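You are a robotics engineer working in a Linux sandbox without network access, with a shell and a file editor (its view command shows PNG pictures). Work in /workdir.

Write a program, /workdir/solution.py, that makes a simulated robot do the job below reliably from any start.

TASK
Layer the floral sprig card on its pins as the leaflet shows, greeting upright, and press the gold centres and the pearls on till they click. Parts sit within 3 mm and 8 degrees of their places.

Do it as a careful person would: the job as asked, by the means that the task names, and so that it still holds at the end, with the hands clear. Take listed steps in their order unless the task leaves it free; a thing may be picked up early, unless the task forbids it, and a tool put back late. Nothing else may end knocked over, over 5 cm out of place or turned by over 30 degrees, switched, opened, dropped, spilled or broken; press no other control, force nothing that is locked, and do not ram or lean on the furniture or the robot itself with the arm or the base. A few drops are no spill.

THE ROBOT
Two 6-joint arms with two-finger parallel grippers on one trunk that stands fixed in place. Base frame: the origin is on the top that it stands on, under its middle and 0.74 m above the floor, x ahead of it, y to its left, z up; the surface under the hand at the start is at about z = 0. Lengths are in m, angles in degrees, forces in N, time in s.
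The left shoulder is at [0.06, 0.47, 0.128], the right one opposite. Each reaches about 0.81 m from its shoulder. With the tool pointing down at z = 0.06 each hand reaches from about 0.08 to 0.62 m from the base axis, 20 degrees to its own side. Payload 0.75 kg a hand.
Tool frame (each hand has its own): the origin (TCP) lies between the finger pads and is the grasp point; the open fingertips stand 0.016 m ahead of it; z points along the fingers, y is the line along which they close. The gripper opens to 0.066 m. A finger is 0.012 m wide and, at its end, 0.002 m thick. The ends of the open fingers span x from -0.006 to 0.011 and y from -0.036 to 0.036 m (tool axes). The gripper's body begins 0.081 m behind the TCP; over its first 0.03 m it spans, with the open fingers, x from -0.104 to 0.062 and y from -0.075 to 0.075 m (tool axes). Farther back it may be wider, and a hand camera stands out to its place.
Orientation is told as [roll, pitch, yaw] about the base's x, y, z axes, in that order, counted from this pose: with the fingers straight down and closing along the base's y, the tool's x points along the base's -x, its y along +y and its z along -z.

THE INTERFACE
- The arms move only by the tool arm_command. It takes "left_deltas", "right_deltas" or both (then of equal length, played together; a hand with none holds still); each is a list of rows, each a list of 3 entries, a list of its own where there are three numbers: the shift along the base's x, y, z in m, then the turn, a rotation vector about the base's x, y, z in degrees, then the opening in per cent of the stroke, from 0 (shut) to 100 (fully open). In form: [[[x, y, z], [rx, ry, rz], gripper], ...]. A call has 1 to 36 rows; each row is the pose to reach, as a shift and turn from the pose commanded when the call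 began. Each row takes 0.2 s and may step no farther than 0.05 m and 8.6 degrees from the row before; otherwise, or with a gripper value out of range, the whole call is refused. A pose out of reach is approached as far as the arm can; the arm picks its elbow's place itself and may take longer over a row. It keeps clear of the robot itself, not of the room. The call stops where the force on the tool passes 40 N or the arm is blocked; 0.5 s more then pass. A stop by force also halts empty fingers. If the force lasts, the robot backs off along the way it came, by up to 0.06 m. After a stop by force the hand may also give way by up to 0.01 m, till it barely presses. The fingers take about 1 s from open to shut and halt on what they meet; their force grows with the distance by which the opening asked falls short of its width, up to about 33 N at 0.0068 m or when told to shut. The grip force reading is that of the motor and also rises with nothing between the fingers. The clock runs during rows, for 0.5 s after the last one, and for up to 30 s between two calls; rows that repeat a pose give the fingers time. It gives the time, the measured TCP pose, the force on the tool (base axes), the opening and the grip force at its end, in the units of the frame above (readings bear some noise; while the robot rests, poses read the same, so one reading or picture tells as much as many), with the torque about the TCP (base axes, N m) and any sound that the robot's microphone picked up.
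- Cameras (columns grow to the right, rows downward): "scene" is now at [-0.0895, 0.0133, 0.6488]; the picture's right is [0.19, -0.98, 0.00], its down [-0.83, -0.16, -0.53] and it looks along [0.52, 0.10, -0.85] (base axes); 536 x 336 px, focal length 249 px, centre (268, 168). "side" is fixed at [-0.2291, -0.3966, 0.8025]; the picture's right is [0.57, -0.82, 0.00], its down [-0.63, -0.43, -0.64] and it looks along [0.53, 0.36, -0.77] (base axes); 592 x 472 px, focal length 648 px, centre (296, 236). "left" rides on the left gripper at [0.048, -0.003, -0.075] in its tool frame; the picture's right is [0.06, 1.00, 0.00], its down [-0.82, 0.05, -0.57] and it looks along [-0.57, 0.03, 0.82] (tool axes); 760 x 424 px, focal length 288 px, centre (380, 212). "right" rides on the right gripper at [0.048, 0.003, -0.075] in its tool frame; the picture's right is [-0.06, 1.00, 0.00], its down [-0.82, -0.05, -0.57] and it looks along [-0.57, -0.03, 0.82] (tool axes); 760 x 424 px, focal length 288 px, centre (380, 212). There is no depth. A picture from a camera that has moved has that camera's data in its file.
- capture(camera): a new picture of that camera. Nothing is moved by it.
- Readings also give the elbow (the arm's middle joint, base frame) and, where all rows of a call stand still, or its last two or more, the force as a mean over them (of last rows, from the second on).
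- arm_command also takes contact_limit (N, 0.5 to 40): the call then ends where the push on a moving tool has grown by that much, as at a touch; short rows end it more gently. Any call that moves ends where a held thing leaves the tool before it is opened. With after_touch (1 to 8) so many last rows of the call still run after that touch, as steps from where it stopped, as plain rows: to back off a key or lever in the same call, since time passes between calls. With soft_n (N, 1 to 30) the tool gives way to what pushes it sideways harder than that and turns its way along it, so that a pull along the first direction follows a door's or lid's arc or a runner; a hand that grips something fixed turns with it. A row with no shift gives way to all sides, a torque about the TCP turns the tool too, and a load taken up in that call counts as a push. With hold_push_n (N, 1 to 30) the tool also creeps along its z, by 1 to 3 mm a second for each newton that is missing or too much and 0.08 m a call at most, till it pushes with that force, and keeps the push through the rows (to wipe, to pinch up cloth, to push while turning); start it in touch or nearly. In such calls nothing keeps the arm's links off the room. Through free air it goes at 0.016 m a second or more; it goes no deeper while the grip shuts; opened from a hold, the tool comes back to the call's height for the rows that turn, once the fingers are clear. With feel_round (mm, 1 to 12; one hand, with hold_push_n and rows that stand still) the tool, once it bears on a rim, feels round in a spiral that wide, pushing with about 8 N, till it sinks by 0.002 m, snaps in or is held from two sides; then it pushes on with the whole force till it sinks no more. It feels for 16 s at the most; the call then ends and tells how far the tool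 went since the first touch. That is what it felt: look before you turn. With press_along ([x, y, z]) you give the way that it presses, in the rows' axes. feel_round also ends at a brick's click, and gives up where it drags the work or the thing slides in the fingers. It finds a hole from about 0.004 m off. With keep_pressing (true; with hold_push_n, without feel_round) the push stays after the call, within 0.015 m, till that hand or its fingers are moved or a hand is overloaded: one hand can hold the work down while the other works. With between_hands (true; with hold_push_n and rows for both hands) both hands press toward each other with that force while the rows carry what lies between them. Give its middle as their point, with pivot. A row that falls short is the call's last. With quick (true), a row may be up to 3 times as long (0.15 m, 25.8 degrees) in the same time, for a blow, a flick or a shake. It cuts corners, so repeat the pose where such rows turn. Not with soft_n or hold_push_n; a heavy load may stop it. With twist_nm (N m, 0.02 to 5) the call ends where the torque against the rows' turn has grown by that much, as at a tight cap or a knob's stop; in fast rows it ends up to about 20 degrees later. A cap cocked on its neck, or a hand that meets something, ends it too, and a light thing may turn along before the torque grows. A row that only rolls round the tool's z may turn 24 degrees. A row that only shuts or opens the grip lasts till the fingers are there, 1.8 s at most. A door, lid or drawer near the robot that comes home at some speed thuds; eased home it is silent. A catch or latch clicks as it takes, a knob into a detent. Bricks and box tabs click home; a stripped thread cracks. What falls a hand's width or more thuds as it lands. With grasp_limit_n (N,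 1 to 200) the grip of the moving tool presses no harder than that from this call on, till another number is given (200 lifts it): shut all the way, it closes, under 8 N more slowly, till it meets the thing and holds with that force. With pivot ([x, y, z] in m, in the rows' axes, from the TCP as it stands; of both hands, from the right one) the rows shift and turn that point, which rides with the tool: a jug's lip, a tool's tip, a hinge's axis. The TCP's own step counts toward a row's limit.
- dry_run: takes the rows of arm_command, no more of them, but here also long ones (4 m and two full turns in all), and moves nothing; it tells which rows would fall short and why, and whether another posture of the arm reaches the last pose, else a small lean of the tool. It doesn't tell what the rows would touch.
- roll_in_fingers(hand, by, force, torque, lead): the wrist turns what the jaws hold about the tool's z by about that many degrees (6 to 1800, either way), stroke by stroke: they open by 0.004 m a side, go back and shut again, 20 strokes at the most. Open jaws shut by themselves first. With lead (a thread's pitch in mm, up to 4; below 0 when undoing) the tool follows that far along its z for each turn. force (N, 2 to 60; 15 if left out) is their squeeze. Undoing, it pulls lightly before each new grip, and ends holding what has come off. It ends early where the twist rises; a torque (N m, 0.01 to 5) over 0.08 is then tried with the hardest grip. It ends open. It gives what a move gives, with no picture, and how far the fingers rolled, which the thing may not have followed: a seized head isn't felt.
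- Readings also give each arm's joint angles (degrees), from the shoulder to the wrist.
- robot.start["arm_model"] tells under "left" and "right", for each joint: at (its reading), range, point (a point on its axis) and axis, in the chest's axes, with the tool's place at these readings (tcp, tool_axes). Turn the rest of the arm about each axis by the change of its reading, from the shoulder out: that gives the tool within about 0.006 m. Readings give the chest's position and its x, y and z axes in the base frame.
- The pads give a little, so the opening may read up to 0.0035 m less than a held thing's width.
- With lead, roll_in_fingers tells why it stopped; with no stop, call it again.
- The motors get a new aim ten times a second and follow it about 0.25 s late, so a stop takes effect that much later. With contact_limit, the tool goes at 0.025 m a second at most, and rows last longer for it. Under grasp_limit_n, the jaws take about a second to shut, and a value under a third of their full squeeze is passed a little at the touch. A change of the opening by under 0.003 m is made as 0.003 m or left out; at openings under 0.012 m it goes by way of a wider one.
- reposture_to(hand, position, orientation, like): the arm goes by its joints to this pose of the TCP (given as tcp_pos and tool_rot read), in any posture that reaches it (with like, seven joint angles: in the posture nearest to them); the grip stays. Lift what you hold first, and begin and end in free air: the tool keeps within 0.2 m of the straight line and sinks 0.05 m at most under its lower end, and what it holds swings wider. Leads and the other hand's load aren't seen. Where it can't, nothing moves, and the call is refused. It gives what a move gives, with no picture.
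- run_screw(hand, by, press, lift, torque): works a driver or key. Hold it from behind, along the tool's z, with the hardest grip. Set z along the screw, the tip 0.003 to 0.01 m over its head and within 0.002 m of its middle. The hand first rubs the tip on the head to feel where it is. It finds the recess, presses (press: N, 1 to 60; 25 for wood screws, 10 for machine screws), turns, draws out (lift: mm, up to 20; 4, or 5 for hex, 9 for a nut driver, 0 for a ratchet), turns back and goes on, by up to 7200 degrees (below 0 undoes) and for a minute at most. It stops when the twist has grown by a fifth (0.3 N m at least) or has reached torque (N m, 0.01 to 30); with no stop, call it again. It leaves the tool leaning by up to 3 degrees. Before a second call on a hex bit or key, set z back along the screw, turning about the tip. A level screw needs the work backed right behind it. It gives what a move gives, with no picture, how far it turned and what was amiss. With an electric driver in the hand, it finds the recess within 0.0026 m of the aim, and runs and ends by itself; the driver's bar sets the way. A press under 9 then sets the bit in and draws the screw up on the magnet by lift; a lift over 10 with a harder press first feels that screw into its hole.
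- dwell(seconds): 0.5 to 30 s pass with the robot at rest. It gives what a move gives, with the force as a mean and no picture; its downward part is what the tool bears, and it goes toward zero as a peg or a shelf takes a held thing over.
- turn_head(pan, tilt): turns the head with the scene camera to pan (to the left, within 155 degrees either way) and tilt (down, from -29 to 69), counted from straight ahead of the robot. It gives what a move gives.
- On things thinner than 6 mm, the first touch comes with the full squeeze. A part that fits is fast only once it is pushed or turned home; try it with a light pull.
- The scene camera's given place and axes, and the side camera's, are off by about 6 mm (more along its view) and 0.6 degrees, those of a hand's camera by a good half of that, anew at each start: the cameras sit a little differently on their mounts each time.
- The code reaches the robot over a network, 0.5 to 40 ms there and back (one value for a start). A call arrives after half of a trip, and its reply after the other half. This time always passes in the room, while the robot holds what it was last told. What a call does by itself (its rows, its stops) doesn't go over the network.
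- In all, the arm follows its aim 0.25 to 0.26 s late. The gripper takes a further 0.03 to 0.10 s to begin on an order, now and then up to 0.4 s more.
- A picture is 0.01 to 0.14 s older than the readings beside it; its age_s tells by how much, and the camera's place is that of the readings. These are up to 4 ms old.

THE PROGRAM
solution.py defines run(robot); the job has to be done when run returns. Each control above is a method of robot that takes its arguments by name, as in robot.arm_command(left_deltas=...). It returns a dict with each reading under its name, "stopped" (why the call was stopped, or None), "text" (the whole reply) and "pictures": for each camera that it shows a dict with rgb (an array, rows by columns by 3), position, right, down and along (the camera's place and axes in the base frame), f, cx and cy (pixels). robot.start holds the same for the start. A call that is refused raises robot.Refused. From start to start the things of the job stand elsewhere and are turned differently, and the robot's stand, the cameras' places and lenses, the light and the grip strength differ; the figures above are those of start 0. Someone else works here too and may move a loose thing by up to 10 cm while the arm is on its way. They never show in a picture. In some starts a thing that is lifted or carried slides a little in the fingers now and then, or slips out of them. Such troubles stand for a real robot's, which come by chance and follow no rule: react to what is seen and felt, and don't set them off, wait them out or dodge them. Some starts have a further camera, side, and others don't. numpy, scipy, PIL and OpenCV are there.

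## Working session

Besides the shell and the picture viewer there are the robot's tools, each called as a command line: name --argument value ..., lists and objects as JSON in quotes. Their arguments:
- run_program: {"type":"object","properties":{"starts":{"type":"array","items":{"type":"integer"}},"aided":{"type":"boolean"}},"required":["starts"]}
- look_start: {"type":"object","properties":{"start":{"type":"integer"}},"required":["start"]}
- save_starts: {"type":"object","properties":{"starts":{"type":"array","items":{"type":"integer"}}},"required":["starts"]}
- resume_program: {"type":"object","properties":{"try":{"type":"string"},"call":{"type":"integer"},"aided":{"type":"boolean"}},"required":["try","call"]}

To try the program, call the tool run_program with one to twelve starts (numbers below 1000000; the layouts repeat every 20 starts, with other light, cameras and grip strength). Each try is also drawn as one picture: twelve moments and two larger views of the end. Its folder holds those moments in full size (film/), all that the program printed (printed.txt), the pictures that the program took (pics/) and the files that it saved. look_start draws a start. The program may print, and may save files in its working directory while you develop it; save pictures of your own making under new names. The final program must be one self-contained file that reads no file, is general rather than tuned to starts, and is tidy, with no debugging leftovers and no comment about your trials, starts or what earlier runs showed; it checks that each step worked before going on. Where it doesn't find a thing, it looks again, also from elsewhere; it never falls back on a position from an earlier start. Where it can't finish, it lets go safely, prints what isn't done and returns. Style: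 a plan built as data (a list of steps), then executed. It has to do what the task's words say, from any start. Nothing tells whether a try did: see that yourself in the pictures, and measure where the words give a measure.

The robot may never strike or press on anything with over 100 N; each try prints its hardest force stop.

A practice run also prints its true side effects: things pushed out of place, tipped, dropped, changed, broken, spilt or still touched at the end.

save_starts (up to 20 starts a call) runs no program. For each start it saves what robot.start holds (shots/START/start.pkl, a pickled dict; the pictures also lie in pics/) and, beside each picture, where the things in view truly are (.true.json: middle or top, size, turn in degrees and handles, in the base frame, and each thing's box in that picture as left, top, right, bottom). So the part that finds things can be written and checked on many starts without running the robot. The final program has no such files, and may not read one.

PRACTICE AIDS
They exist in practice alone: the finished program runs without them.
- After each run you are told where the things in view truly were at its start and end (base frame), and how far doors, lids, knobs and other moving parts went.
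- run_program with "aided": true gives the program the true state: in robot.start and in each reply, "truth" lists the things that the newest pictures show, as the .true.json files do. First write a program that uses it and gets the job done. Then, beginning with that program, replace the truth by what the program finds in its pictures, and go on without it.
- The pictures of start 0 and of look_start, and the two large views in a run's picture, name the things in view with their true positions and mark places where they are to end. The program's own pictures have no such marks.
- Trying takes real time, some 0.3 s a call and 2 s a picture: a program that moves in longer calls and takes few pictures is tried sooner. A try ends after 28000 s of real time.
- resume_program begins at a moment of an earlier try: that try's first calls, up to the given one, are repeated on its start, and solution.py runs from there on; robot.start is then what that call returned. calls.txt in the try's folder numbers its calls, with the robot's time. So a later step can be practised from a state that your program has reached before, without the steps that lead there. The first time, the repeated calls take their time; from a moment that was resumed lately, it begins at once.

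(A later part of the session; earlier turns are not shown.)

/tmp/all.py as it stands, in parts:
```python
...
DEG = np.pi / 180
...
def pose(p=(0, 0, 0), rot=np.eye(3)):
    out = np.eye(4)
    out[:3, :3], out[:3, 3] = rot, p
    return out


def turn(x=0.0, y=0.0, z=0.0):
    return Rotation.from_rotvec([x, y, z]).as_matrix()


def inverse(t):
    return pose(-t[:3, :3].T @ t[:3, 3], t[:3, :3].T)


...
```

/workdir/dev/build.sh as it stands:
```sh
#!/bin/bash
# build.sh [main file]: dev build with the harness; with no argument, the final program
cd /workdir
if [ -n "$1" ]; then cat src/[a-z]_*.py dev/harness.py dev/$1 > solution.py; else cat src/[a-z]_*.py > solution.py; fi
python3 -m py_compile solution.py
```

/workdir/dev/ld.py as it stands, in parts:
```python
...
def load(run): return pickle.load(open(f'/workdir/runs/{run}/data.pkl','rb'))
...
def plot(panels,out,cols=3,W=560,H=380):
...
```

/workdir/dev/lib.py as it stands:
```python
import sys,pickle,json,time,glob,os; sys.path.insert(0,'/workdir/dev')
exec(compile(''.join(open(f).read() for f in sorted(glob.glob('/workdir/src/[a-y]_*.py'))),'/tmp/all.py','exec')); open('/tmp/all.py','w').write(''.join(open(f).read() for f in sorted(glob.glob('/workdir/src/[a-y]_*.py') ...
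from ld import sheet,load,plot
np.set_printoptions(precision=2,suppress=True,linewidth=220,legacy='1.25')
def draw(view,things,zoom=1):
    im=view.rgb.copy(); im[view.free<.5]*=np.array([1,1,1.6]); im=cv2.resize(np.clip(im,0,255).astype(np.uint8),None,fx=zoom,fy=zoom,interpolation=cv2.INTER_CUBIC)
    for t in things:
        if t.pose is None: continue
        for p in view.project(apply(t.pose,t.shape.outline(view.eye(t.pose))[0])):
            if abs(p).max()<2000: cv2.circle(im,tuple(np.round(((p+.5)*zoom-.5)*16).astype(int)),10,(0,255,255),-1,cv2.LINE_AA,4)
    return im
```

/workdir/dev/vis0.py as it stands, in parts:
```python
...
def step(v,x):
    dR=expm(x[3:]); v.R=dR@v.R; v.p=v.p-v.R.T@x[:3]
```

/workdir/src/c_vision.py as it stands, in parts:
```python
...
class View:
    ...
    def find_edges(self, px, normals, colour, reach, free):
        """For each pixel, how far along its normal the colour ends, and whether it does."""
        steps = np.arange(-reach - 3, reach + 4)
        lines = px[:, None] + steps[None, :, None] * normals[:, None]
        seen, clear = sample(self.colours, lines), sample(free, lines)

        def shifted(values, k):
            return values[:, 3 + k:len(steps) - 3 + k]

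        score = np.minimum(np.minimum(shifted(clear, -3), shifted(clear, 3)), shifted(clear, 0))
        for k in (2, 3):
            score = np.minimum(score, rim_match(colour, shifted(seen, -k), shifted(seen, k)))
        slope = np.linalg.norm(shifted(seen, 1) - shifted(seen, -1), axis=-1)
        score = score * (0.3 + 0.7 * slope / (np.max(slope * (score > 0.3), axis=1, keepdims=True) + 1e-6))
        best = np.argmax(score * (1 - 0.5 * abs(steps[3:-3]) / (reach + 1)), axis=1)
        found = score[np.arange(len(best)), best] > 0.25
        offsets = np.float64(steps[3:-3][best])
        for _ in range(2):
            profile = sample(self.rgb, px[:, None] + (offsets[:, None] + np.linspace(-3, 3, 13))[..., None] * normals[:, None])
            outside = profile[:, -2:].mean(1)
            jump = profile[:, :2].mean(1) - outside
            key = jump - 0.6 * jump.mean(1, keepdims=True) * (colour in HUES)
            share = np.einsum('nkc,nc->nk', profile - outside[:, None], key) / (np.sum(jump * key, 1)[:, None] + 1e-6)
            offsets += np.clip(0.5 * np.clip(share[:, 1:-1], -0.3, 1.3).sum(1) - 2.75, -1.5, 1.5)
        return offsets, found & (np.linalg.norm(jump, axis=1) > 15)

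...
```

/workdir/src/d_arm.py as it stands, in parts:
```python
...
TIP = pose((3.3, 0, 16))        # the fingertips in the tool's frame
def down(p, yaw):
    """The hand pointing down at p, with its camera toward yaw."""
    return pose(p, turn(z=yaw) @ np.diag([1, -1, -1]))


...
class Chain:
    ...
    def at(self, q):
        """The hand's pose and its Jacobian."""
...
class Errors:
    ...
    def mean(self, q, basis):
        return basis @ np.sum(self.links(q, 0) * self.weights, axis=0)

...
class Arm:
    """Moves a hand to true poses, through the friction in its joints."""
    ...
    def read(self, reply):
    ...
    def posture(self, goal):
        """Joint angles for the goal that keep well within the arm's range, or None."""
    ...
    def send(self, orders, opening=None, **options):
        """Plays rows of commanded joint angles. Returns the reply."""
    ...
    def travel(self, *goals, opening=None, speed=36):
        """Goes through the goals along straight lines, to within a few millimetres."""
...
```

View /workdir/runs/006_start0/film.png

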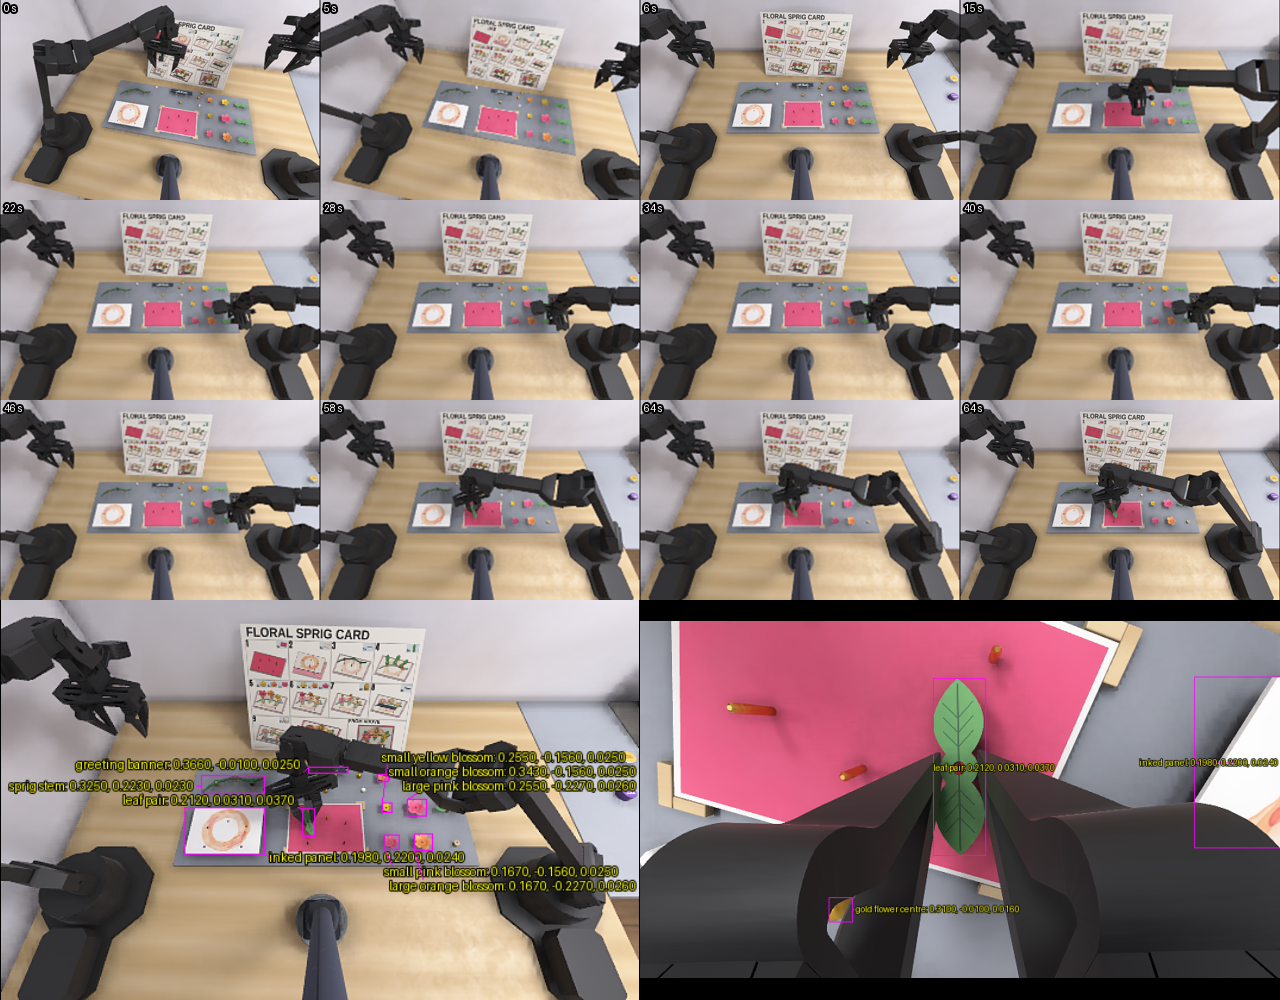

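```bash
cd /workdir && cat > dev/mv.py <<'E'
exec(open('/workdir/dev/lib.py').read())
looks,moves=load(sys.argv[1]); a,b=int(sys.argv[2]),int(sys.argv[3])
np.set_printoptions(formatter={'float':lambda x:f'{x:5.2f}'})
for n,side,rows,q0,o0,q,o,bias,hand,F,op in moves:
    if a<=n<=b: print(n,side[0],rows,'dord',(o-o0)/DEG,'dq',(q-q0)/DEG,'lead',(o-q)/DEG,'bias',bias/DEG,'at',*hand[:3,3].round(1),'F',*F.round().astype(int))
E
python3 dev/mv.py 006_start0 0 62
```

```text
1 l 14 dord [-40.45 -37.21 54.83 -0.05 -18.94 -40.16] dq [-41.12 -37.01 54.08  0.82 -17.90 -40.94] lead [ 0.67 -0.20  0.75 -0.87 -1.04  0.78] bias [ 0.82  0.45  0.37 -1.17 -0.84  0.94] at -401.1 348.1 174.3 F 2 10 3
2 r 7 dord [-13.18 -8.26 24.21  0.15 -17.22 -13.09] dq [-13.48 -8.19 24.11  0.36 -16.69 -13.23] lead [ 0.30 -0.07  0.10 -0.20 -0.53  0.14] bias [ 0.45  0.58 -0.28 -0.50 -0.33  0.30] at 401.3 347.4 171.6 F -3 10 3
8 r 17 dord [60.08 34.29 -27.72 -0.89 -5.68 38.67] dq [60.50 33.22 -25.62 -1.44 -7.36 39.17] lead [-0.12  1.01 -2.00  0.35  1.15 -0.36] bias [-0.27  0.36 -1.62  0.65  1.35 -0.52] at 21.7 -12.2 81.5 F 11 -3 -2
10 r 16 dord [-2.66 -4.29 10.26 -3.17 -6.90 -71.56] dq [-3.04 -2.34  8.37 -1.94 -5.64 -72.43] lead [ 0.26 -0.94 -0.11 -0.89 -0.11  0.51] bias [ 0.41 -0.29 -0.49 -0.59  0.09  0.67] at 59.3 1.1 60.6 F -14 4 -1
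12 r 7 dord [-11.77 -15.23 19.79 -1.51 -5.24  9.20] dq [-11.88 -15.72 19.59 -1.69 -4.84  8.70] lead [ 0.37 -0.45  0.10 -0.70 -0.51  1.01] bias [ 0.52  0.20 -0.28 -0.40 -0.31  0.85] at 170.5 41.2 73.9 F -10 6 -1
14 r 11 dord [ 1.29 -24.95 30.64  0.95 -5.36 -20.51] dq [ 0.82 -25.65 30.36  1.20 -4.91 -20.66] lead [ 0.84  0.24  0.38 -0.95 -0.96  1.17] bias [ 0.69  0.89  0.00 -1.25 -0.76  1.33] at 290.7 -41.8 58.7 F -7 5 0
16 r 4 dord [-0.54  5.02  3.34 -1.47 -6.31  1.59] dq [-0.82  3.87  3.79 -0.94 -6.55  0.30] lead [ 1.12  1.39 -0.06 -1.48 -0.72  2.46] bias [ 1.27  0.74 -0.44 -1.18 -0.52  2.30] at 299.1 -40.7 29.7 F -2 0 4
17 r 2 dord [ 0.06 -0.26 -0.15  1.26 -0.66 -0.06] dq [ 0.08  0.37 -0.04  0.56 -0.23  0.55] lead [ 1.10  0.77 -0.17 -0.78 -1.14  1.84] bias [ 1.25  0.12 -0.44 -1.08 -0.94  1.68] at 297.6 -42.0 28.6 F 4 -2 1
18 r 2 dord [ 0.06 -1.71 -0.04 -0.12 -0.30 -0.73] dq [ 0.18 -1.54  0.02  0.23 -0.41 -0.36] lead [ 0.98  0.59 -0.23 -1.13 -1.03  1.48] bias [ 0.83  1.24 -0.44 -1.43 -0.83  1.64] at 293.5 -41.0 33.8 F -3 2 -3
19 r 2 dord [-0.06  2.41  0.00 -0.96  0.50  0.06] dq [ 0.21  1.76 -0.01 -1.00  0.14  0.13] lead [ 0.71  1.24 -0.22 -1.09 -0.67  1.41] bias [ 0.56  0.59 -0.44 -0.79 -0.87  1.25] at 297.6 -40.8 27.8 F 4 -1 0
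20 r 2 dord [-0.06 -1.94  0.00  1.01 -0.08  0.43] dq [-0.14 -1.10  0.00  1.02  0.30 -0.09] lead [ 0.80  0.40 -0.22 -1.11 -1.05  1.93] bias [ 0.95  1.05 -0.44 -1.41 -1.25  2.09] at 295.6 -42.6 31.5 F -1 0 -8
22 r 2 dord [ 0.06  2.47  0.00 -1.00 -1.03  0.06] dq [-0.12  1.57 -0.01 -0.60 -1.12 -0.08] lead [ 0.98  1.30 -0.21 -1.50 -0.95  2.08] bias [ 1.13  0.65 -0.44 -1.20 -0.75  2.09] at 295.3 -39.7 25.4 F 3 -1 2
23 r 2 dord [ 0.06  1.11 -0.00  0.98 -0.24  0.00] dq [ 0.37  1.25  0.02  0.19 -0.16  0.89] lead [ 0.67  1.17 -0.23 -0.71 -1.03  1.19] bias [ 0.52  0.52 -0.44 -1.01 -0.83  1.03] at 295.8 -42.3 21.0 F 2 -2 4
24 r 2 dord [-0.06  0.28  0.00 -0.85 -0.30 -0.06] dq [-0.12  0.08 -0.02 -0.07 -0.23 -0.57] lead [ 0.73  1.37 -0.21 -1.49 -1.10  1.70] bias [ 0.88  0.72 -0.44 -1.19 -0.90  1.86] at 295.4 -41.2 20.8 F 1 -2 3
25 r 2 dord [ 0.06  0.21 -0.01  0.12 -0.04  0.06] dq [-0.06  0.19 -0.02  0.06 -0.25 -0.09] lead [ 0.85  1.39 -0.19 -1.43 -0.88  1.85] bias [ 0.88  0.74 -0.44 -1.19 -0.68  1.86] at 294.8 -40.8 20.2 F 2 -1 4
26 r 2 dord [ 0.00 -0.26 -0.02  0.06  0.67  0.00] dq [-0.01 -0.01  0.07 -0.10  0.24 -0.05] lead [ 0.86  1.15 -0.29 -1.27 -0.46  1.90] bias [ 0.88  0.74 -0.44 -0.97 -0.66  1.86] at 296.2 -41.3 20.0 F -1 -1 -1
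27 r 2 dord [ 0.00 -0.01  0.00  0.70 -0.51  0.00] dq [-0.04  0.16 -0.10  0.23  0.06  0.21] lead [ 0.90  0.97 -0.19 -0.81 -1.03  1.69] bias [ 0.88  0.32  0.19 -1.11 -0.83  1.53] at 295.7 -41.6 19.8 F 2 0 3
29 r 2 dord [ 0.00 -0.26  0.15 -0.84 -0.04 -0.06] dq [ 0.00 -0.02  0.05 -0.13 -0.10 -0.31] lead [ 0.90  0.73 -0.08 -1.52 -0.97  1.94] bias [ 0.88  0.32  0.19 -1.22 -0.77  2.10] at 295.6 -41.6 19.7 F -2 0 1
30 r 3 dord [ 0.00  0.00  0.00  0.00  0.00  0.00] dq [ 0.12 -0.02  0.06 -0.47 -0.03  0.32] lead [ 0.77  0.75 -0.14 -1.05 -0.95  1.61] bias [ 0.62  0.32  0.19 -0.75 -0.77  1.45] at 296.3 -40.9 19.6 F -2 2 1
31 r 3 dord [ 0.00  0.00  0.00  0.00  0.00  0.00] dq [-0.00  0.00 -0.00  0.00 -0.00 -0.00] lead [ 0.77  0.75 -0.14 -1.05 -0.95  1.61] bias [ 0.62  0.32  0.19 -0.75 -0.77  1.45] at 296.3 -40.9 19.6 F -1 2 0
33 r 2 dord [-0.06 -1.64  0.11  0.12  0.66 -0.06] dq [-0.23 -1.32  0.05  0.35  0.32 -0.59] lead [ 0.94  0.42 -0.09 -1.28 -0.61  2.14] bias [ 1.09  1.07  0.19 -1.58 -0.81  2.30] at 295.5 -40.5 24.1 F -5 2 -4
34 r 2 dord [ 0.06 -0.55  0.05 -0.12  0.48  0.06] dq [ 0.08 -0.73  0.02  0.00  0.58  0.14] lead [ 0.92  0.60 -0.06 -1.40 -0.71  2.06] bias [ 1.07  1.25  0.19 -1.58 -0.91  1.90] at 296.2 -41.3 26.6 F -6 4 -3
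35 r 2 dord [ 0.06 -0.33  0.02 -0.60  0.09 -0.06] dq [ 0.17 -0.30 -0.00 -0.71  0.08  0.49] lead [ 0.81  0.58 -0.03 -1.30 -0.70  1.51] bias [ 0.66  1.23  0.19 -1.00 -0.90  1.35] at 296.8 -39.8 27.7 F -5 4 -3
36 r 2 dord [-0.06  0.26  0.00  0.99 -0.08 -0.06] dq [ 0.08  0.02  0.01  0.57  0.03  0.03] lead [ 0.67  0.82 -0.04 -0.88 -0.81  1.42] bias [ 0.66  1.23  0.19 -1.18 -0.90  1.35] at 296.0 -41.7 27.5 F -3 2 0
37 r 2 dord [ 0.00  0.02  0.01 -0.89 -0.34  0.00] dq [-0.08 -0.10  0.09 -0.62 -0.20 -0.19] lead [ 0.75  0.93 -0.12 -1.15 -0.95  1.61] bias [ 0.66  1.58  0.19 -0.85 -0.75  1.77] at 296.8 -39.7 27.5 F -3 3 1
38 r 2 dord [ 0.00  0.26  0.09  1.03  0.08  0.06] dq [ 0.08  0.06 -0.07  0.93  0.02  0.11] lead [ 0.67  1.13  0.03 -1.05 -0.89  1.56] bias [ 0.66  1.58  0.19 -1.35 -0.75  1.40] at 295.0 -42.1 27.5 F -1 1 1
39 r 2 dord [ 0.00  0.06  0.00 -1.20  0.46 -0.06] dq [-0.07  0.04  0.01 -1.03  0.24 -0.16] lead [ 0.74  1.16  0.02 -1.22 -0.67  1.65] bias [ 0.66  1.58  0.19 -0.92 -0.87  1.81] at 297.6 -39.8 27.5 F 0 0 1
40 r 2 dord [ 0.00  0.04  0.00  1.10 -0.59  0.06] dq [ 0.02  0.00  0.01  0.93 -0.01 -0.04] lead [ 0.72  1.19  0.01 -1.05 -1.26  1.76] bias [ 0.66  1.58  0.19 -1.35 -1.06  1.81] at 296.1 -42.3 27.3 F -1 2 3
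41 r 2 dord [ 0.00  0.00  0.00 -1.06 -0.17  0.00] dq [-0.05  0.08  0.05 -0.98 -0.27  0.06] lead [ 0.77  1.12 -0.04 -1.13 -1.16  1.69] bias [ 0.66  1.58  0.19 -0.83 -0.96  1.81] at 297.3 -39.4 26.9 F 2 1 4
42 r 2 dord [-0.02 -0.45  0.00  1.21  0.46  0.02] dq [ 0.03  0.07  0.02  1.22 -0.06 -0.21] lead [ 0.72  0.61 -0.05 -1.13 -0.64  1.92] bias [ 0.66  1.26  0.19 -1.43 -0.84  2.08] at 295.3 -42.6 26.6 F -4 2 -3
43 r 2 dord [ 0.00 -0.30  0.02 -1.26  0.11  0.06] dq [-0.12 -0.23 -0.00 -1.14  0.14  0.37] lead [ 0.84  0.54 -0.04 -1.26 -0.66  1.62] bias [ 0.99  1.19  0.19 -0.96 -0.86  1.46] at 297.4 -39.4 27.4 F -6 5 -1
44 r 2 dord [ 0.06  0.26  0.00  1.22 -0.50 -0.06] dq [ 0.16 -0.04  0.07  0.89 -0.17 -0.08] lead [ 0.74  0.84 -0.11 -0.92 -0.99  1.63] bias [ 0.59  1.19  0.19 -1.22 -0.79  1.47] at 295.6 -42.0 27.2 F -1 0 1
45 r 4 dord [ 0.02 -3.31 -2.29  0.02  5.67 -0.01] dq [-0.02 -2.74 -1.89  0.24  5.21 -0.14] lead [ 0.77  0.26 -0.51 -1.14 -0.53  1.76] bias [ 0.62  0.91 -0.13 -1.44 -0.73  1.92] at 297.2 -43.7 44.9 F 0 1 -8
47 r 21 dord [14.65 59.62 -79.27  0.38 19.39 85.40] dq [15.49 58.92 -78.36 -1.13 18.01 87.17] lead [-0.06  0.97 -1.42  0.36  0.86 -0.00] bias [-0.21  0.32 -1.04  0.66  0.66 -0.16] at -41.3 2.2 32.1 F 0 0 6
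49 r 2 dord [-0.96  0.95 -1.88  2.32  2.00 -1.72] dq [-0.80  0.69 -0.90  2.31  1.34 -1.61] lead [-0.21  1.24 -2.40  0.37  1.52 -0.11] bias [-0.06  0.59 -2.02  0.07  1.32  0.05] at -39.6 0.5 30.0 F 15 -4 0
50 r 2 dord [-0.60  0.99 -1.89  1.51  2.00 -1.20] dq [-0.51  1.29 -2.29  1.27  2.50 -1.01] lead [-0.30  0.94 -2.00  0.62  1.01 -0.30] bias [-0.15  0.29 -1.62  0.32  0.81 -0.14] at -39.6 0.4 30.0 F 17 -5 1
51 r 2 dord [-0.59  1.02 -1.92  1.45  2.00 -1.08] dq [-0.56  1.02 -1.77  1.43  1.84 -1.03] lead [-0.33  0.94 -2.15  0.63  1.18 -0.36] bias [-0.18  0.29 -1.77  0.33  0.98 -0.20] at -40.0 0.2 30.2 F 16 -5 1
52 r 2 dord [-0.56  1.05 -1.94  1.35  2.00 -0.95] dq [-0.57  0.78 -1.32  1.44  1.44 -0.97] lead [-0.31  1.20 -2.77  0.54  1.74 -0.33] bias [-0.16  0.55 -2.39  0.24  1.54 -0.17] at -39.9 0.1 30.3 F 16 -5 0
53 r 2 dord [-0.52  1.07 -1.95  1.23  2.00 -0.81] dq [-0.48  1.39 -2.45  1.17  2.45 -0.67] lead [-0.36  0.89 -2.27  0.60  1.29 -0.48] bias [-0.21  0.24 -1.89  0.30  1.09 -0.32] at -40.4 0.1 30.7 F 17 -6 -1
54 r 2 dord [-0.51  1.10 -1.99  1.19  2.00 -0.71] dq [-0.44  1.12 -1.97  1.24  1.98 -0.78] lead [-0.42  0.87 -2.28  0.55  1.31 -0.41] bias [-0.27  0.22 -1.90  0.25  1.11 -0.25] at -40.9 -0.4 31.3 F 18 -7 -1
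55 r 2 dord [-0.48  1.11 -2.00  1.10  1.98 -0.59] dq [-0.65  1.07 -1.85  1.07  1.94 -0.72] lead [-0.25  0.91 -2.44  0.58  1.35 -0.29] bias [-0.10  0.26 -2.06  0.28  1.15 -0.13] at -40.1 1.4 31.8 F 18 -8 -1
56 r 2 dord [-0.43  1.12 -2.00  1.03  1.94 -0.46] dq [-0.22  1.04 -2.01  0.96  1.98 -0.22] lead [-0.46  1.00 -2.43  0.65  1.31 -0.53] bias [-0.31  0.35 -2.05  0.35  1.11 -0.37] at -40.8 -0.0 33.3 F 18 -8 0
57 r 2 dord [-0.43  1.14 -2.00  0.98  1.89 -0.39] dq [-0.51  1.16 -2.02  0.90  1.92 -0.46] lead [-0.38  0.99 -2.40  0.73  1.29 -0.46] bias [-0.23  0.34 -2.02  0.43  1.09 -0.30] at -40.6 1.4 33.9 F 19 -7 -2
58 r 2 dord [-0.39  1.15 -2.00  0.93  1.85 -0.28] dq [-0.45  0.59 -1.01  1.07  1.00 -0.50] lead [-0.32  1.55 -3.39  0.59  2.14 -0.24] bias [-0.17  0.90 -3.01  0.29  1.94 -0.08] at -40.6 1.6 34.6 F 18 -8 -2
59 r 2 dord [-0.34  1.16 -2.00  0.83  1.83 -0.18] dq [-0.36  1.36 -2.20  0.86  1.95 -0.14] lead [-0.30  1.34 -3.19  0.56  2.02 -0.29] bias [-0.15  0.69 -2.81  0.26  1.82 -0.13] at -40.8 1.9 34.1 F 20 -8 -2
60 r 2 dord [-0.32  1.15 -2.00  0.79  1.78 -0.10] dq [-0.43  1.26 -2.05  0.89  1.87 -0.27] lead [-0.19  1.23 -3.14  0.46  1.93 -0.12] bias [-0.04  0.58 -2.76  0.16  1.73  0.04] at -40.4 2.7 34.0 F 21 -9 -1
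```

```bash
cd /workdir && python3 - <<'E'
import re
s=open('src/c_vision.py').read()
s=s.replace("offsets = np.float64(steps[3:-3][best])","offsets = steps[3:-3][best].astype(float)")
open('src/c_vision.py','w').write(s)
E
cat > dev/m2.py <<'E'
def main(r):
    rng = np.random.default_rng(0)
    FB = pose((-10, -208, 0), turn(z=90 * DEG))
    a = Arm(r, 'right', FB); L = Arm(r, 'left', FB)
    def sync(a, goal):
        q = a.posture(goal); t = inverse(a.from_base) @ a.chain.at(q)[0] @ inverse(TIP)
        out = r.reposture_to(hand=a.side, position=(t[:3, 3] / 1e3).tolist(), orientation=Rotation.from_matrix(t[:3, :3] @ np.diag([-1, 1, -1])).as_euler('xyz', degrees=True).tolist(), like=np.insert(q / DEG, 2, 0).tolist())
        q0 = a.q; a.read(out); a.order = q; print(out['text'][:300], out['clock'], 'moved', (a.q - q0) / DEG, 'lead', (a.order - a.q) / DEG)
        a.send([a.order]); print('lead', (a.order - a.q) / DEG)
    sync(L, down((-400, 140, 170), -90 * DEG)); sync(a, down((400, 140, 170), -90 * DEG))
    for p, yaw in (((295, -41, 60), 0), ((295, 135, 60), -70), ((145, 135, 60), -30), ((145, -41, 60), -100), ((-43, 5, 60), -72), ((-90, 55, 70), 0), ((2, 21, 60), 18)):
        a.bias = np.zeros(6); a.travel(down(p, yaw * DEG))
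        for s in (1, -1):
            o = a.order; a.send([o + s * 2.2 * DEG * k / 6 * np.array([1, -1, 1, 1, 1, 1]) for k in range(1, 7)])
    print('ID from', r.n)
    P = np.array([.2, .85, .5, .4, .35, .3]) * DEG; home = a.q.copy(); last = -np.array([1, -1, 1, 1, 1, 1.]); log = []
    for joints in ([3, 4], [0, 1], [2, 5]):
        for k in range(54):
            rows = (1, 3, 6)[k % 3]; slack = np.zeros(6); step = np.zeros(6)
            for j in joints:
                s = np.sign(rng.normal() + (home[j] - a.q[j]) / DEG); step[j] = s * rng.choice([.08, .15, .25, .4, .7]) * DEG
                slack[j] = (s - last[j]) * P[j] * 0.85; last[j] = s
            o = a.order; a.send([o + slack + step * i / rows for i in range(0, rows + 1)])
E
dev/build.sh m2.py
```

```text
(no output)
```

run_program --starts '[0]'

```text
start 0: the program ran to its end; ended at 40 s after 19 calls; force stops 0; side effects: none; picture: runs/007_start0/film.png
truly, at the start (base frame, m): inked panel middle [0.198, 0.22, 0.024], turned -90.0 degrees; sprig stem middle [0.325, 0.223, 0.023], turned -90.0 degrees; leaf pair middle [0.343, -0.305, 0.022], turned -90.0 degrees; large pink blossom middle [0.255, -0.227, 0.026], turned -90.0 degrees; small pink blossom middle [0.167, -0.156, 0.025], turned -90.0 degrees; leaf pair middle [0.255, -0.305, 0.022], turned -90.0 degrees; large orange blossom middle [0.167, -0.227, 0.026], turned -90.0 degrees; small orange blossom middle [0.343, -0.156, 0.025], turned -90.0 degrees; leaf pair middle [0.167, -0.305, 0.022], turned -90.0 degrees; large yellow blossom middle [0.343, -0.227, 0.026], turned -90.0 degrees; small yellow blossom middle [0.255, -0.156, 0.025], turned -90.0 degrees; greeting banner middle [0.366, -0.01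, 0.025], turned -90.0 degrees; gold flower centre middle [0.355, -0.097, 0.016], turned 70.0 degrees; gold flower centre middle [0.387, -0.114, 0.016], turned -179.0 degrees; gold flower centre middle [0.31, -0.01, 0.016], turned -90.0 degrees; white pearl middle [0.38, 0.124, 0.015], turned 123.0 degrees
truly, at the end (base frame, m): inked panel middle [0.198, 0.22, 0.024], turned -90.0 degrees; sprig stem middle [0.325, 0.223, 0.023], turned -90.0 degrees; leaf pair middle [0.343, -0.305, 0.022], turned -90.0 degrees; large pink blossom middle [0.255, -0.227, 0.026], turned -90.0 degrees; small pink blossom middle [0.167, -0.156, 0.025], turned -90.0 degrees; leaf pair middle [0.255, -0.305, 0.022], turned -90.0 degrees; large orange blossom middle [0.167, -0.227, 0.026], turned -90.0 degrees; small orange blossom middle [0.343, -0.156, 0.025], turned -90.0 degrees; leaf pair middle [0.167, -0.305, 0.022], turned -90.0 degrees; large yellow blossom middle [0.343, -0.227, 0.026], turned -90.0 degrees; small yellow blossom middle [0.255, -0.156, 0.025], turned -90.0 degrees; greeting banner middle [0.366, -0.01, 0.025], turned -90.0 degrees; gold flower centre middle [0.355, -0.097, 0.016], turned 70.0 degrees; gold flower centre middle [0.387, -0.114, 0.016], turned -179.0 degrees; gold flower centre middle [0.31, -0.01, 0.016], turned -90.0 degrees; white pearl middle [0.38, 0.124, 0.015], turned 123.0 degrees
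clock: 1.8
left_tcp_pos: [0.3518, 0.3899, 0.1799]
left_tool_rot: [0.5, 1.3, 0.2]
left_contact_force: [10.3, -2.0, 2.7]
left_wrist_torque: [0.14, 0.31, 0.0]
left_width: 0.0661
left_finger_force: 0.0
left_joint angles: [15.4, -8.9, 0.0, 109.3, -0.1, 81.1, 15.6]
left_elbow: [0.0718, 0.4671, 0.4341]
rig 1.8 moved [-38.39 -35.21  54.26  -0.14 -18.51 -37.88] lead [-0.08 -1.19  0.04  0.13 -0.23 -0.3 ]
lead [-0.07 -1.17 -0.07  0.13 -0.15 -0.29]
clock: 3.7
left_tcp_pos: [0.3515, 0.39, 0.1794]
left_tool_rot: [0.5, 1.3, 0.2]
left_contact_force: [9.2, -3.5, 3.4]
left_wrist_torque: [0.17, 0.26, -0.02]
left_width: 0.0661
left_finger_force: 0.1
left_joint angles: [15.4, -9.0, 0.0, 109.4, -0.1, 81.0, 15.6]
left_elbow: [0.071, 0.467, 0.4339]
right_ 3.7 moved [-14.69  -7.16  24.46   0.15 -16.6  -14.61] lead [-0.22 -1.25  0.17 -0.11 -0.43 -0.2 ]
lead [-0.21 -1.23  0.1  -0.11 -0.37 -0.19]
Traceback (most recent call last):
  File "solution.py", line 907, in run
    try: main(r)
         ~~~~^^^
  File "solution.py", line 923, in main
    a.bias = np.zeros(6); a.travel(down(p, yaw * DEG))
                          ~~~~~~~~^^^^^^^^^^^^^^^^^^^^
  File "solution.py", line 654, in travel
    raise Trouble(f'the {self.side} arm cannot reach {goal[:3, 3].round()}')
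<run_path>.Trouble: the right arm cannot reach [-90.  55.  70.]

calls 19 pics 0 real 28
```

```bash
cd /workdir && sed -i 's/((-90, 55, 70), 0)/((-65, 30, 60), 0)/; s/print(out\[.text.\]\[:300\], /print(/' dev/m2.py && dev/build.sh m2.py
```

```text
(no output)
```

run_program --starts '[0]'

```text
start 0: the program ran to its end; ended at 278 s after 187 calls; force stops 0; side effects: none; picture: runs/008_start0/film.png
truly, at the start (base frame, m): inked panel middle [0.198, 0.22, 0.024], turned -90.0 degrees; sprig stem middle [0.325, 0.223, 0.023], turned -90.0 degrees; leaf pair middle [0.343, -0.305, 0.022], turned -90.0 degrees; large pink blossom middle [0.255, -0.227, 0.026], turned -90.0 degrees; small pink blossom middle [0.167, -0.156, 0.025], turned -90.0 degrees; leaf pair middle [0.255, -0.305, 0.022], turned -90.0 degrees; large orange blossom middle [0.167, -0.227, 0.026], turned -90.0 degrees; small orange blossom middle [0.343, -0.156, 0.025], turned -90.0 degrees; leaf pair middle [0.167, -0.305, 0.022], turned -90.0 degrees; large yellow blossom middle [0.343, -0.227, 0.026], turned -90.0 degrees; small yellow blossom middle [0.255, -0.156, 0.025], turned -90.0 degrees; greeting banner middle [0.366, -0.01, 0.025], turned -90.0 degrees; gold flower centre middle [0.355, -0.097, 0.016], turned 70.0 degrees; gold flower centre middle [0.387, -0.114, 0.016], turned -179.0 degrees; gold flower centre middle [0.31, -0.01, 0.016], turned -90.0 degrees; white pearl middle [0.38, 0.124, 0.015], turned 123.0 degrees
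truly, at the end (base frame, m): inked panel middle [0.198, 0.22, 0.024], turned -90.0 degrees; sprig stem middle [0.325, 0.223, 0.023], turned -90.0 degrees; leaf pair middle [0.343, -0.305, 0.022], turned -90.0 degrees; large pink blossom middle [0.255, -0.227, 0.026], turned -90.0 degrees; small pink blossom middle [0.167, -0.156, 0.025], turned -90.0 degrees; leaf pair middle [0.255, -0.305, 0.022], turned -90.0 degrees; large orange blossom middle [0.167, -0.227, 0.026], turned -90.0 degrees; small orange blossom middle [0.343, -0.156, 0.025], turned -90.0 degrees; leaf pair middle [0.167, -0.305, 0.022], turned -90.0 degrees; large yellow blossom middle [0.343, -0.227, 0.026], turned -90.0 degrees; small yellow blossom middle [0.255, -0.156, 0.025], turned -90.0 degrees; greeting banner middle [0.366, -0.01, 0.025], turned -90.0 degrees; gold flower centre middle [0.355, -0.097, 0.016], turned 70.0 degrees; gold flower centre middle [0.387, -0.114, 0.016], turned -179.0 degrees; gold flower centre middle [0.31, -0.01, 0.016], turned -90.0 degrees; white pearl middle [0.38, 0.124, 0.015], turned 123.0 degrees
1.8 moved [-38.48 -35.22  54.22  -0.08 -18.59 -38.17] lead [ 0.   -1.19  0.08  0.07 -0.15 -0.  ]
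lead [ 0.06 -1.11 -0.08 -0.02 -0.04  0.17]
3.7 moved [-14.79  -7.23  24.45   0.15 -16.51 -14.71] lead [-0.12 -1.17  0.18 -0.11 -0.53 -0.1 ]
lead [-0.08 -1.17  0.13 -0.11 -0.47  0.04]
ID from 25
calls 187 pics 0 real 191
```

```bash
cd /workdir && python3 dev/mv.py 008_start0 0 25 | cut -c1-170 && cat > dev/id1.py <<'E'
exec(open('/workdir/dev/lib.py').read())
looks,moves=load('008_start0'); M=[m for m in moves if m[0]>25]
panels=[]
for g,joints in enumerate(([3,4],[0,1],[2,5])):
    mm=M[54*g:54*g+54]
    for j in joints:
        ser=[]
        for rows in (2,4,7):
            s=[m for m in mm if m[2]==rows]
            ser.append(([ (m[5][j]-m[3][j])/DEG for m in s],[(m[6][j]-m[5][j])/DEG for m in s],'p'))
        panels.append((f'joint {j}: lead after vs dq (r:1 g:3 b:6 rows)',ser))
plot(panels,'id1')
E
python3 dev/id1.py
```

```text
2 l 1 dord [ 0.00  0.00  0.00  0.00  0.00  0.00] dq [-0.06 -0.08  0.16  0.09 -0.11 -0.17] lead [ 0.06 -1.11 -0.08 -0.02 -0.04  0.17] bias [ 0.00 -0.46 -0.46 -0.32  0.16  
4 r 1 dord [ 0.00  0.00  0.00  0.00  0.00  0.00] dq [-0.04  0.00  0.06 -0.00 -0.06 -0.13] lead [-0.08 -1.17  0.13 -0.11 -0.47  0.04] bias [ 0.00 -0.52  0.00  0.00 -0.27  
5 r 20 dord [46.08 -10.70 33.04 -0.34 -21.52 -44.21] dq [45.99 -11.76 33.36 -0.42 -21.61 -43.72] lead [ 0.01 -0.11 -0.19 -0.02 -0.38 -0.45] bias [-0.14  0.54 -0.57  0.28 
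6 r 6 dord [ 2.20 -2.20  2.20  2.20  2.20  2.20] dq [ 2.10 -1.72  2.11  2.03  1.29  1.60] lead [ 0.11 -0.59 -0.09  0.15  0.53  0.15] bias [-0.04  0.06 -0.47 -0.15  0.33 -
7 r 6 dord [-2.20  2.20 -2.20 -2.20 -2.20 -2.20] dq [-2.08  1.89 -1.75 -1.96 -1.18 -2.01] lead [-0.01 -0.28 -0.54 -0.09 -0.49 -0.05] bias [ 0.14 -0.93 -0.16  0.21 -0.29  
8 r 16 dord [-27.73 24.52 -25.87  0.64  1.00 42.87] dq [-27.82 24.41 -25.70  0.64  0.52 42.04] lead [ 0.08 -0.17 -0.71 -0.09 -0.01  0.79] bias [ 0.23 -0.82 -0.33 -0.39 -0
9 r 6 dord [ 2.20 -2.20  2.20  2.20  2.20  2.20] dq [ 2.21 -1.10  1.65  1.68  1.78  3.21] lead [ 0.07 -1.27 -0.16  0.43  0.42 -0.22] bias [-0.08 -0.62 -0.54  0.13  0.22 -
10 r 6 dord [-2.20  2.20 -2.20 -2.20 -2.20 -2.20] dq [-2.00  1.26 -1.76 -1.71 -1.52 -2.38] lead [-0.13 -0.33 -0.60 -0.06 -0.27 -0.04] bias [ 0.02 -0.98 -0.22  0.24 -0.07 
11 r 10 dord [18.32 16.17 -22.91 -0.62  6.75 -22.30] dq [18.13 16.06 -22.90 -0.80  6.52 -22.11] lead [ 0.05 -0.22 -0.62  0.12 -0.04 -0.23] bias [-0.10 -0.87 -0.24  0.42 -
12 r 6 dord [ 2.20 -2.20  2.20  2.20  2.20  2.20] dq [ 2.31 -0.73  1.62  1.90  1.74  1.93] lead [-0.06 -1.69 -0.04  0.42  0.42  0.05] bias [-0.21 -1.04 -0.42  0.12  0.22 
13 r 6 dord [-2.20  2.20 -2.20 -2.20 -2.20 -2.20] dq [-2.07  0.73 -1.45 -1.88 -1.50 -1.98] lead [-0.20 -0.22 -0.79  0.11 -0.27 -0.17] bias [-0.05 -0.87 -0.41  0.41 -0.07 
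14 r 20 dord [22.51 -17.08 23.18  0.66 -7.08 92.80] dq [22.19 -15.83 22.14  0.64 -7.18 92.41] lead [ 0.12 -1.48  0.24  0.13 -0.18  0.22] bias [-0.03 -0.83 -0.14 -0.17  0.
15 r 6 dord [ 2.20 -2.20  2.20  2.20  2.20  2.20] dq [ 2.22 -2.32  2.29  2.11  2.03  2.54] lead [ 0.10 -1.35  0.16  0.22 -0.00 -0.12] bias [-0.05 -0.70 -0.22 -0.08 -0.20 
16 r 6 dord [-2.20  2.20 -2.20 -2.20 -2.20 -2.20] dq [-1.99  1.15 -1.40 -1.98 -1.73 -1.97] lead [-0.11 -0.30 -0.65  0.00 -0.47 -0.35] bias [ 0.04 -0.95 -0.27  0.30 -0.27 
17 r 13 dord [ 2.11 36.85 -56.30 -0.62 20.40 -26.19] dq [ 1.66 36.95 -56.09 -0.35 19.65 -26.27] lead [ 0.34 -0.40 -0.85 -0.26  0.29 -0.26] bias [ 0.19 -1.05 -0.47  0.04  
18 r 6 dord [ 2.20 -2.20  2.20  2.20  2.20  2.20] dq [ 2.48 -0.63  1.64  1.57  2.00  1.72] lead [ 0.06 -1.98 -0.29  0.37  0.49  0.21] bias [-0.09 -1.33 -0.67  0.07  0.29 
19 r 6 dord [-2.20  2.20 -2.20 -2.20 -2.20 -2.20] dq [-2.11  0.51 -1.36 -1.62 -1.58 -1.84] lead [-0.03 -0.29 -1.13 -0.22 -0.13 -0.14] bias [ 0.12 -0.94 -0.75  0.08  0.07 
20 r 17 dord [-1.70  8.14 -14.84  0.12  6.73 -73.39] dq [-1.57  8.51 -15.56 -0.20  6.66 -73.35] lead [-0.16 -0.66 -0.41  0.10 -0.07 -0.19] bias [-0.01 -1.31 -0.03  0.40 -
21 r 6 dord [ 2.20 -2.20  2.20  2.20  2.20  2.20] dq [ 1.96 -0.81  2.10  2.03  1.91  2.05] lead [ 0.08 -2.05 -0.31  0.27  0.22 -0.03] bias [-0.07 -1.40 -0.69 -0.03  0.02 
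22 r 6 dord [-2.20  2.20 -2.20 -2.20 -2.20 -2.20] dq [-1.95  0.87 -2.29 -1.84 -1.40 -1.84] lead [-0.17 -0.72 -0.22 -0.10 -0.58 -0.39] bias [-0.02 -1.37  0.16  0.20 -0.38 
23 r 8 dord [-1.39 -17.43 29.54  0.06 -13.06 -19.38] dq [-1.49 -15.96 29.06 -0.11 -13.17 -19.64] lead [-0.07 -2.19  0.26  0.08 -0.48 -0.13] bias [ 0.08 -1.54 -0.12  0.38 
24 r 6 dord [ 2.20 -2.20  2.20  2.20  2.20  2.20] dq [ 2.01 -2.62  2.72  2.02  1.25  1.99] lead [ 0.11 -1.77 -0.26  0.26  0.47  0.08] bias [-0.04 -1.12 -0.64 -0.04  0.27 
25 r 6 dord [-2.20  2.20 -2.20 -2.20 -2.20 -2.20] dq [-1.98  0.73 -1.56 -1.72 -1.69 -1.95] lead [-0.11 -0.30 -0.90 -0.22 -0.04 -0.17] bias [ 0.04 -0.95 -0.52  0.08  0.16 
```

View /workdir/v/id1.png

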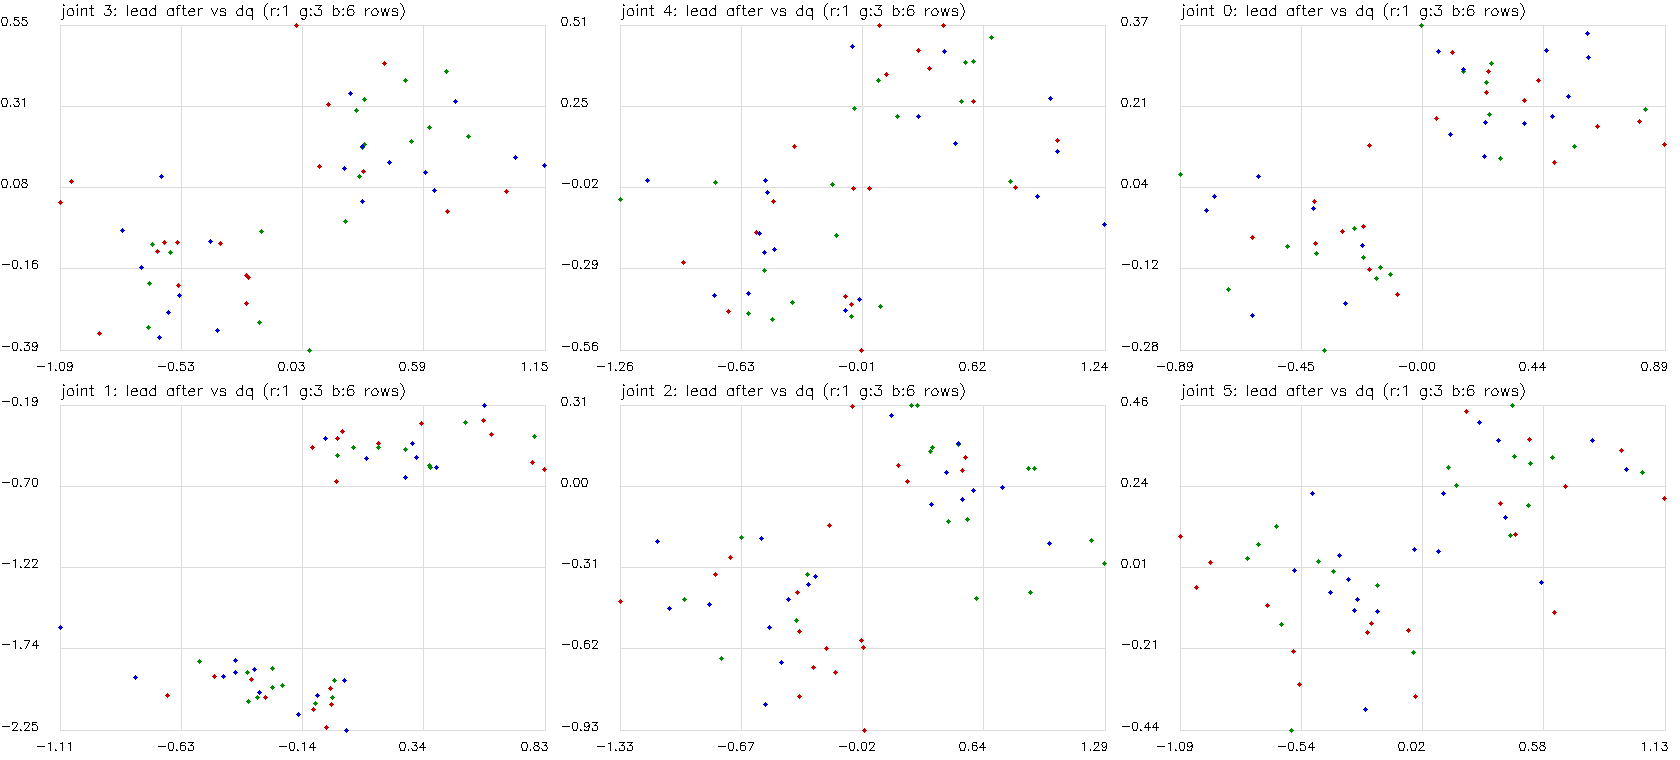

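```bash
cd /workdir && cat > dev/id2.py <<'E'
exec(open('/workdir/dev/lib.py').read())
looks,moves=load('008_start0'); M=[m for m in moves if m[0]>25]
panels=[]
for g,joints in enumerate(([3,4],[0,1],[2,5])):
    mm=M[54*g:54*g+54]
    for j in joints:
        ser=[]
        for sg in (1,-1):
            s=[m for m in mm if np.sign(m[6][j]-m[4][j])==sg]
            ser.append(([ m[6][j]/DEG for m in s],[m[5][j]/DEG for m in s],'p'))
        panels.append((f'joint {j}: q vs order (r:+ g:-)',ser))
plot(panels,'id1')
E
python3 dev/id2.py
```

```text
(no output)
```

View /workdir/v/id1.png

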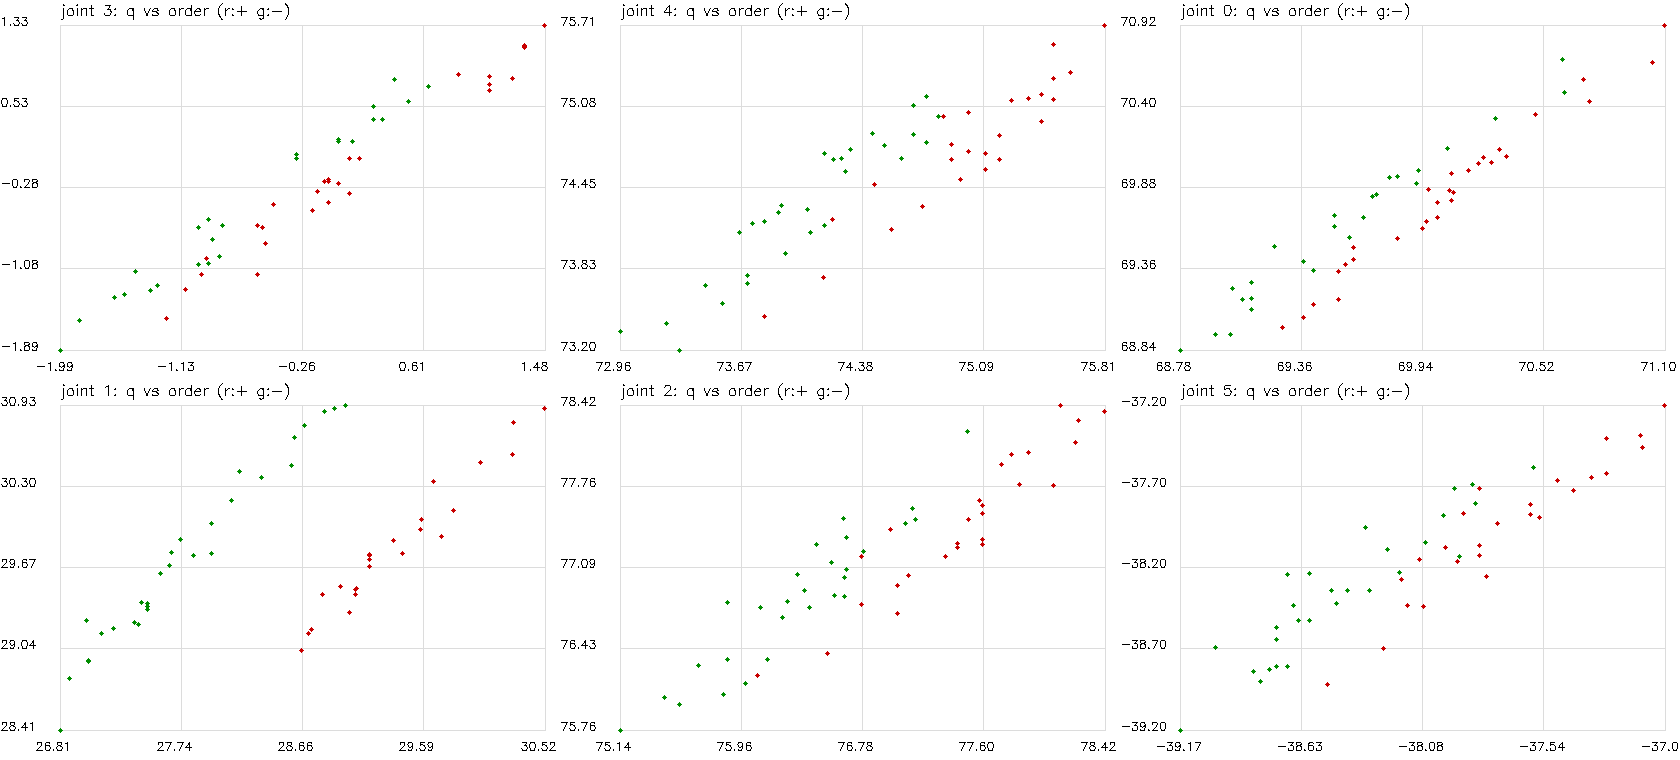

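```bash
cd /workdir && cat > dev/m3.py <<'E'
PROF = ([-1.2, -1.2, 0], [-1.2, 0], [-.8, -.8, 0], [-1.2, -1.2, -.6, 0], [.8, -.8, .5, -.4, 0], [-1.0, -1.0, .4, 0])
def main(r):
    rng = np.random.default_rng(0)
    FB = pose((-10, -208, 0), turn(z=90 * DEG))
    a = Arm(r, 'right', FB)
    def sync(a, goal):
        q = a.posture(goal); t = inverse(a.from_base) @ a.chain.at(q)[0] @ inverse(TIP)
        out = r.reposture_to(hand=a.side, position=(t[:3, 3] / 1e3).tolist(), orientation=Rotation.from_matrix(t[:3, :3] @ np.diag([-1, 1, -1])).as_euler('xyz', degrees=True).tolist(), like=np.insert(q / DEG, 2, 0).tolist())
        a.read(out); a.order = q
    sync(a, down((2, 21, 90), 0)); a.send([a.order + np.array([0, 1.5, 0, 0, 0, 0]) * DEG] * 2); a.send([a.order - np.array([0, .8, 0, 0, 0, 0]) * DEG] * 2)
    home = a.order.copy()
    for joints, size in (([3, 4], 1), ([0, 2], np.array([.5, 1, 1, 1, 1, 1]))):
        m = np.zeros(6); m[joints] = 1
        for prof in PROF:
            L = []; others = []
            for k in range(9):
                o = home + m * size * rng.uniform(-.3, .3, 6) * DEG; q0 = a.q; h0 = a.hand
                a.send([o + m * size * p * DEG for p in prof]); L.append((a.order - a.q) / DEG); others.append((a.q - q0) / DEG)
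            L = np.array(L); print(joints, prof, 'mean', L.mean(0)[joints], 'std', L.std(0)[joints], 'others', (np.std(others, 0) * (1 - m)))
E
dev/build.sh m3.py
```

```text
(no output)
```

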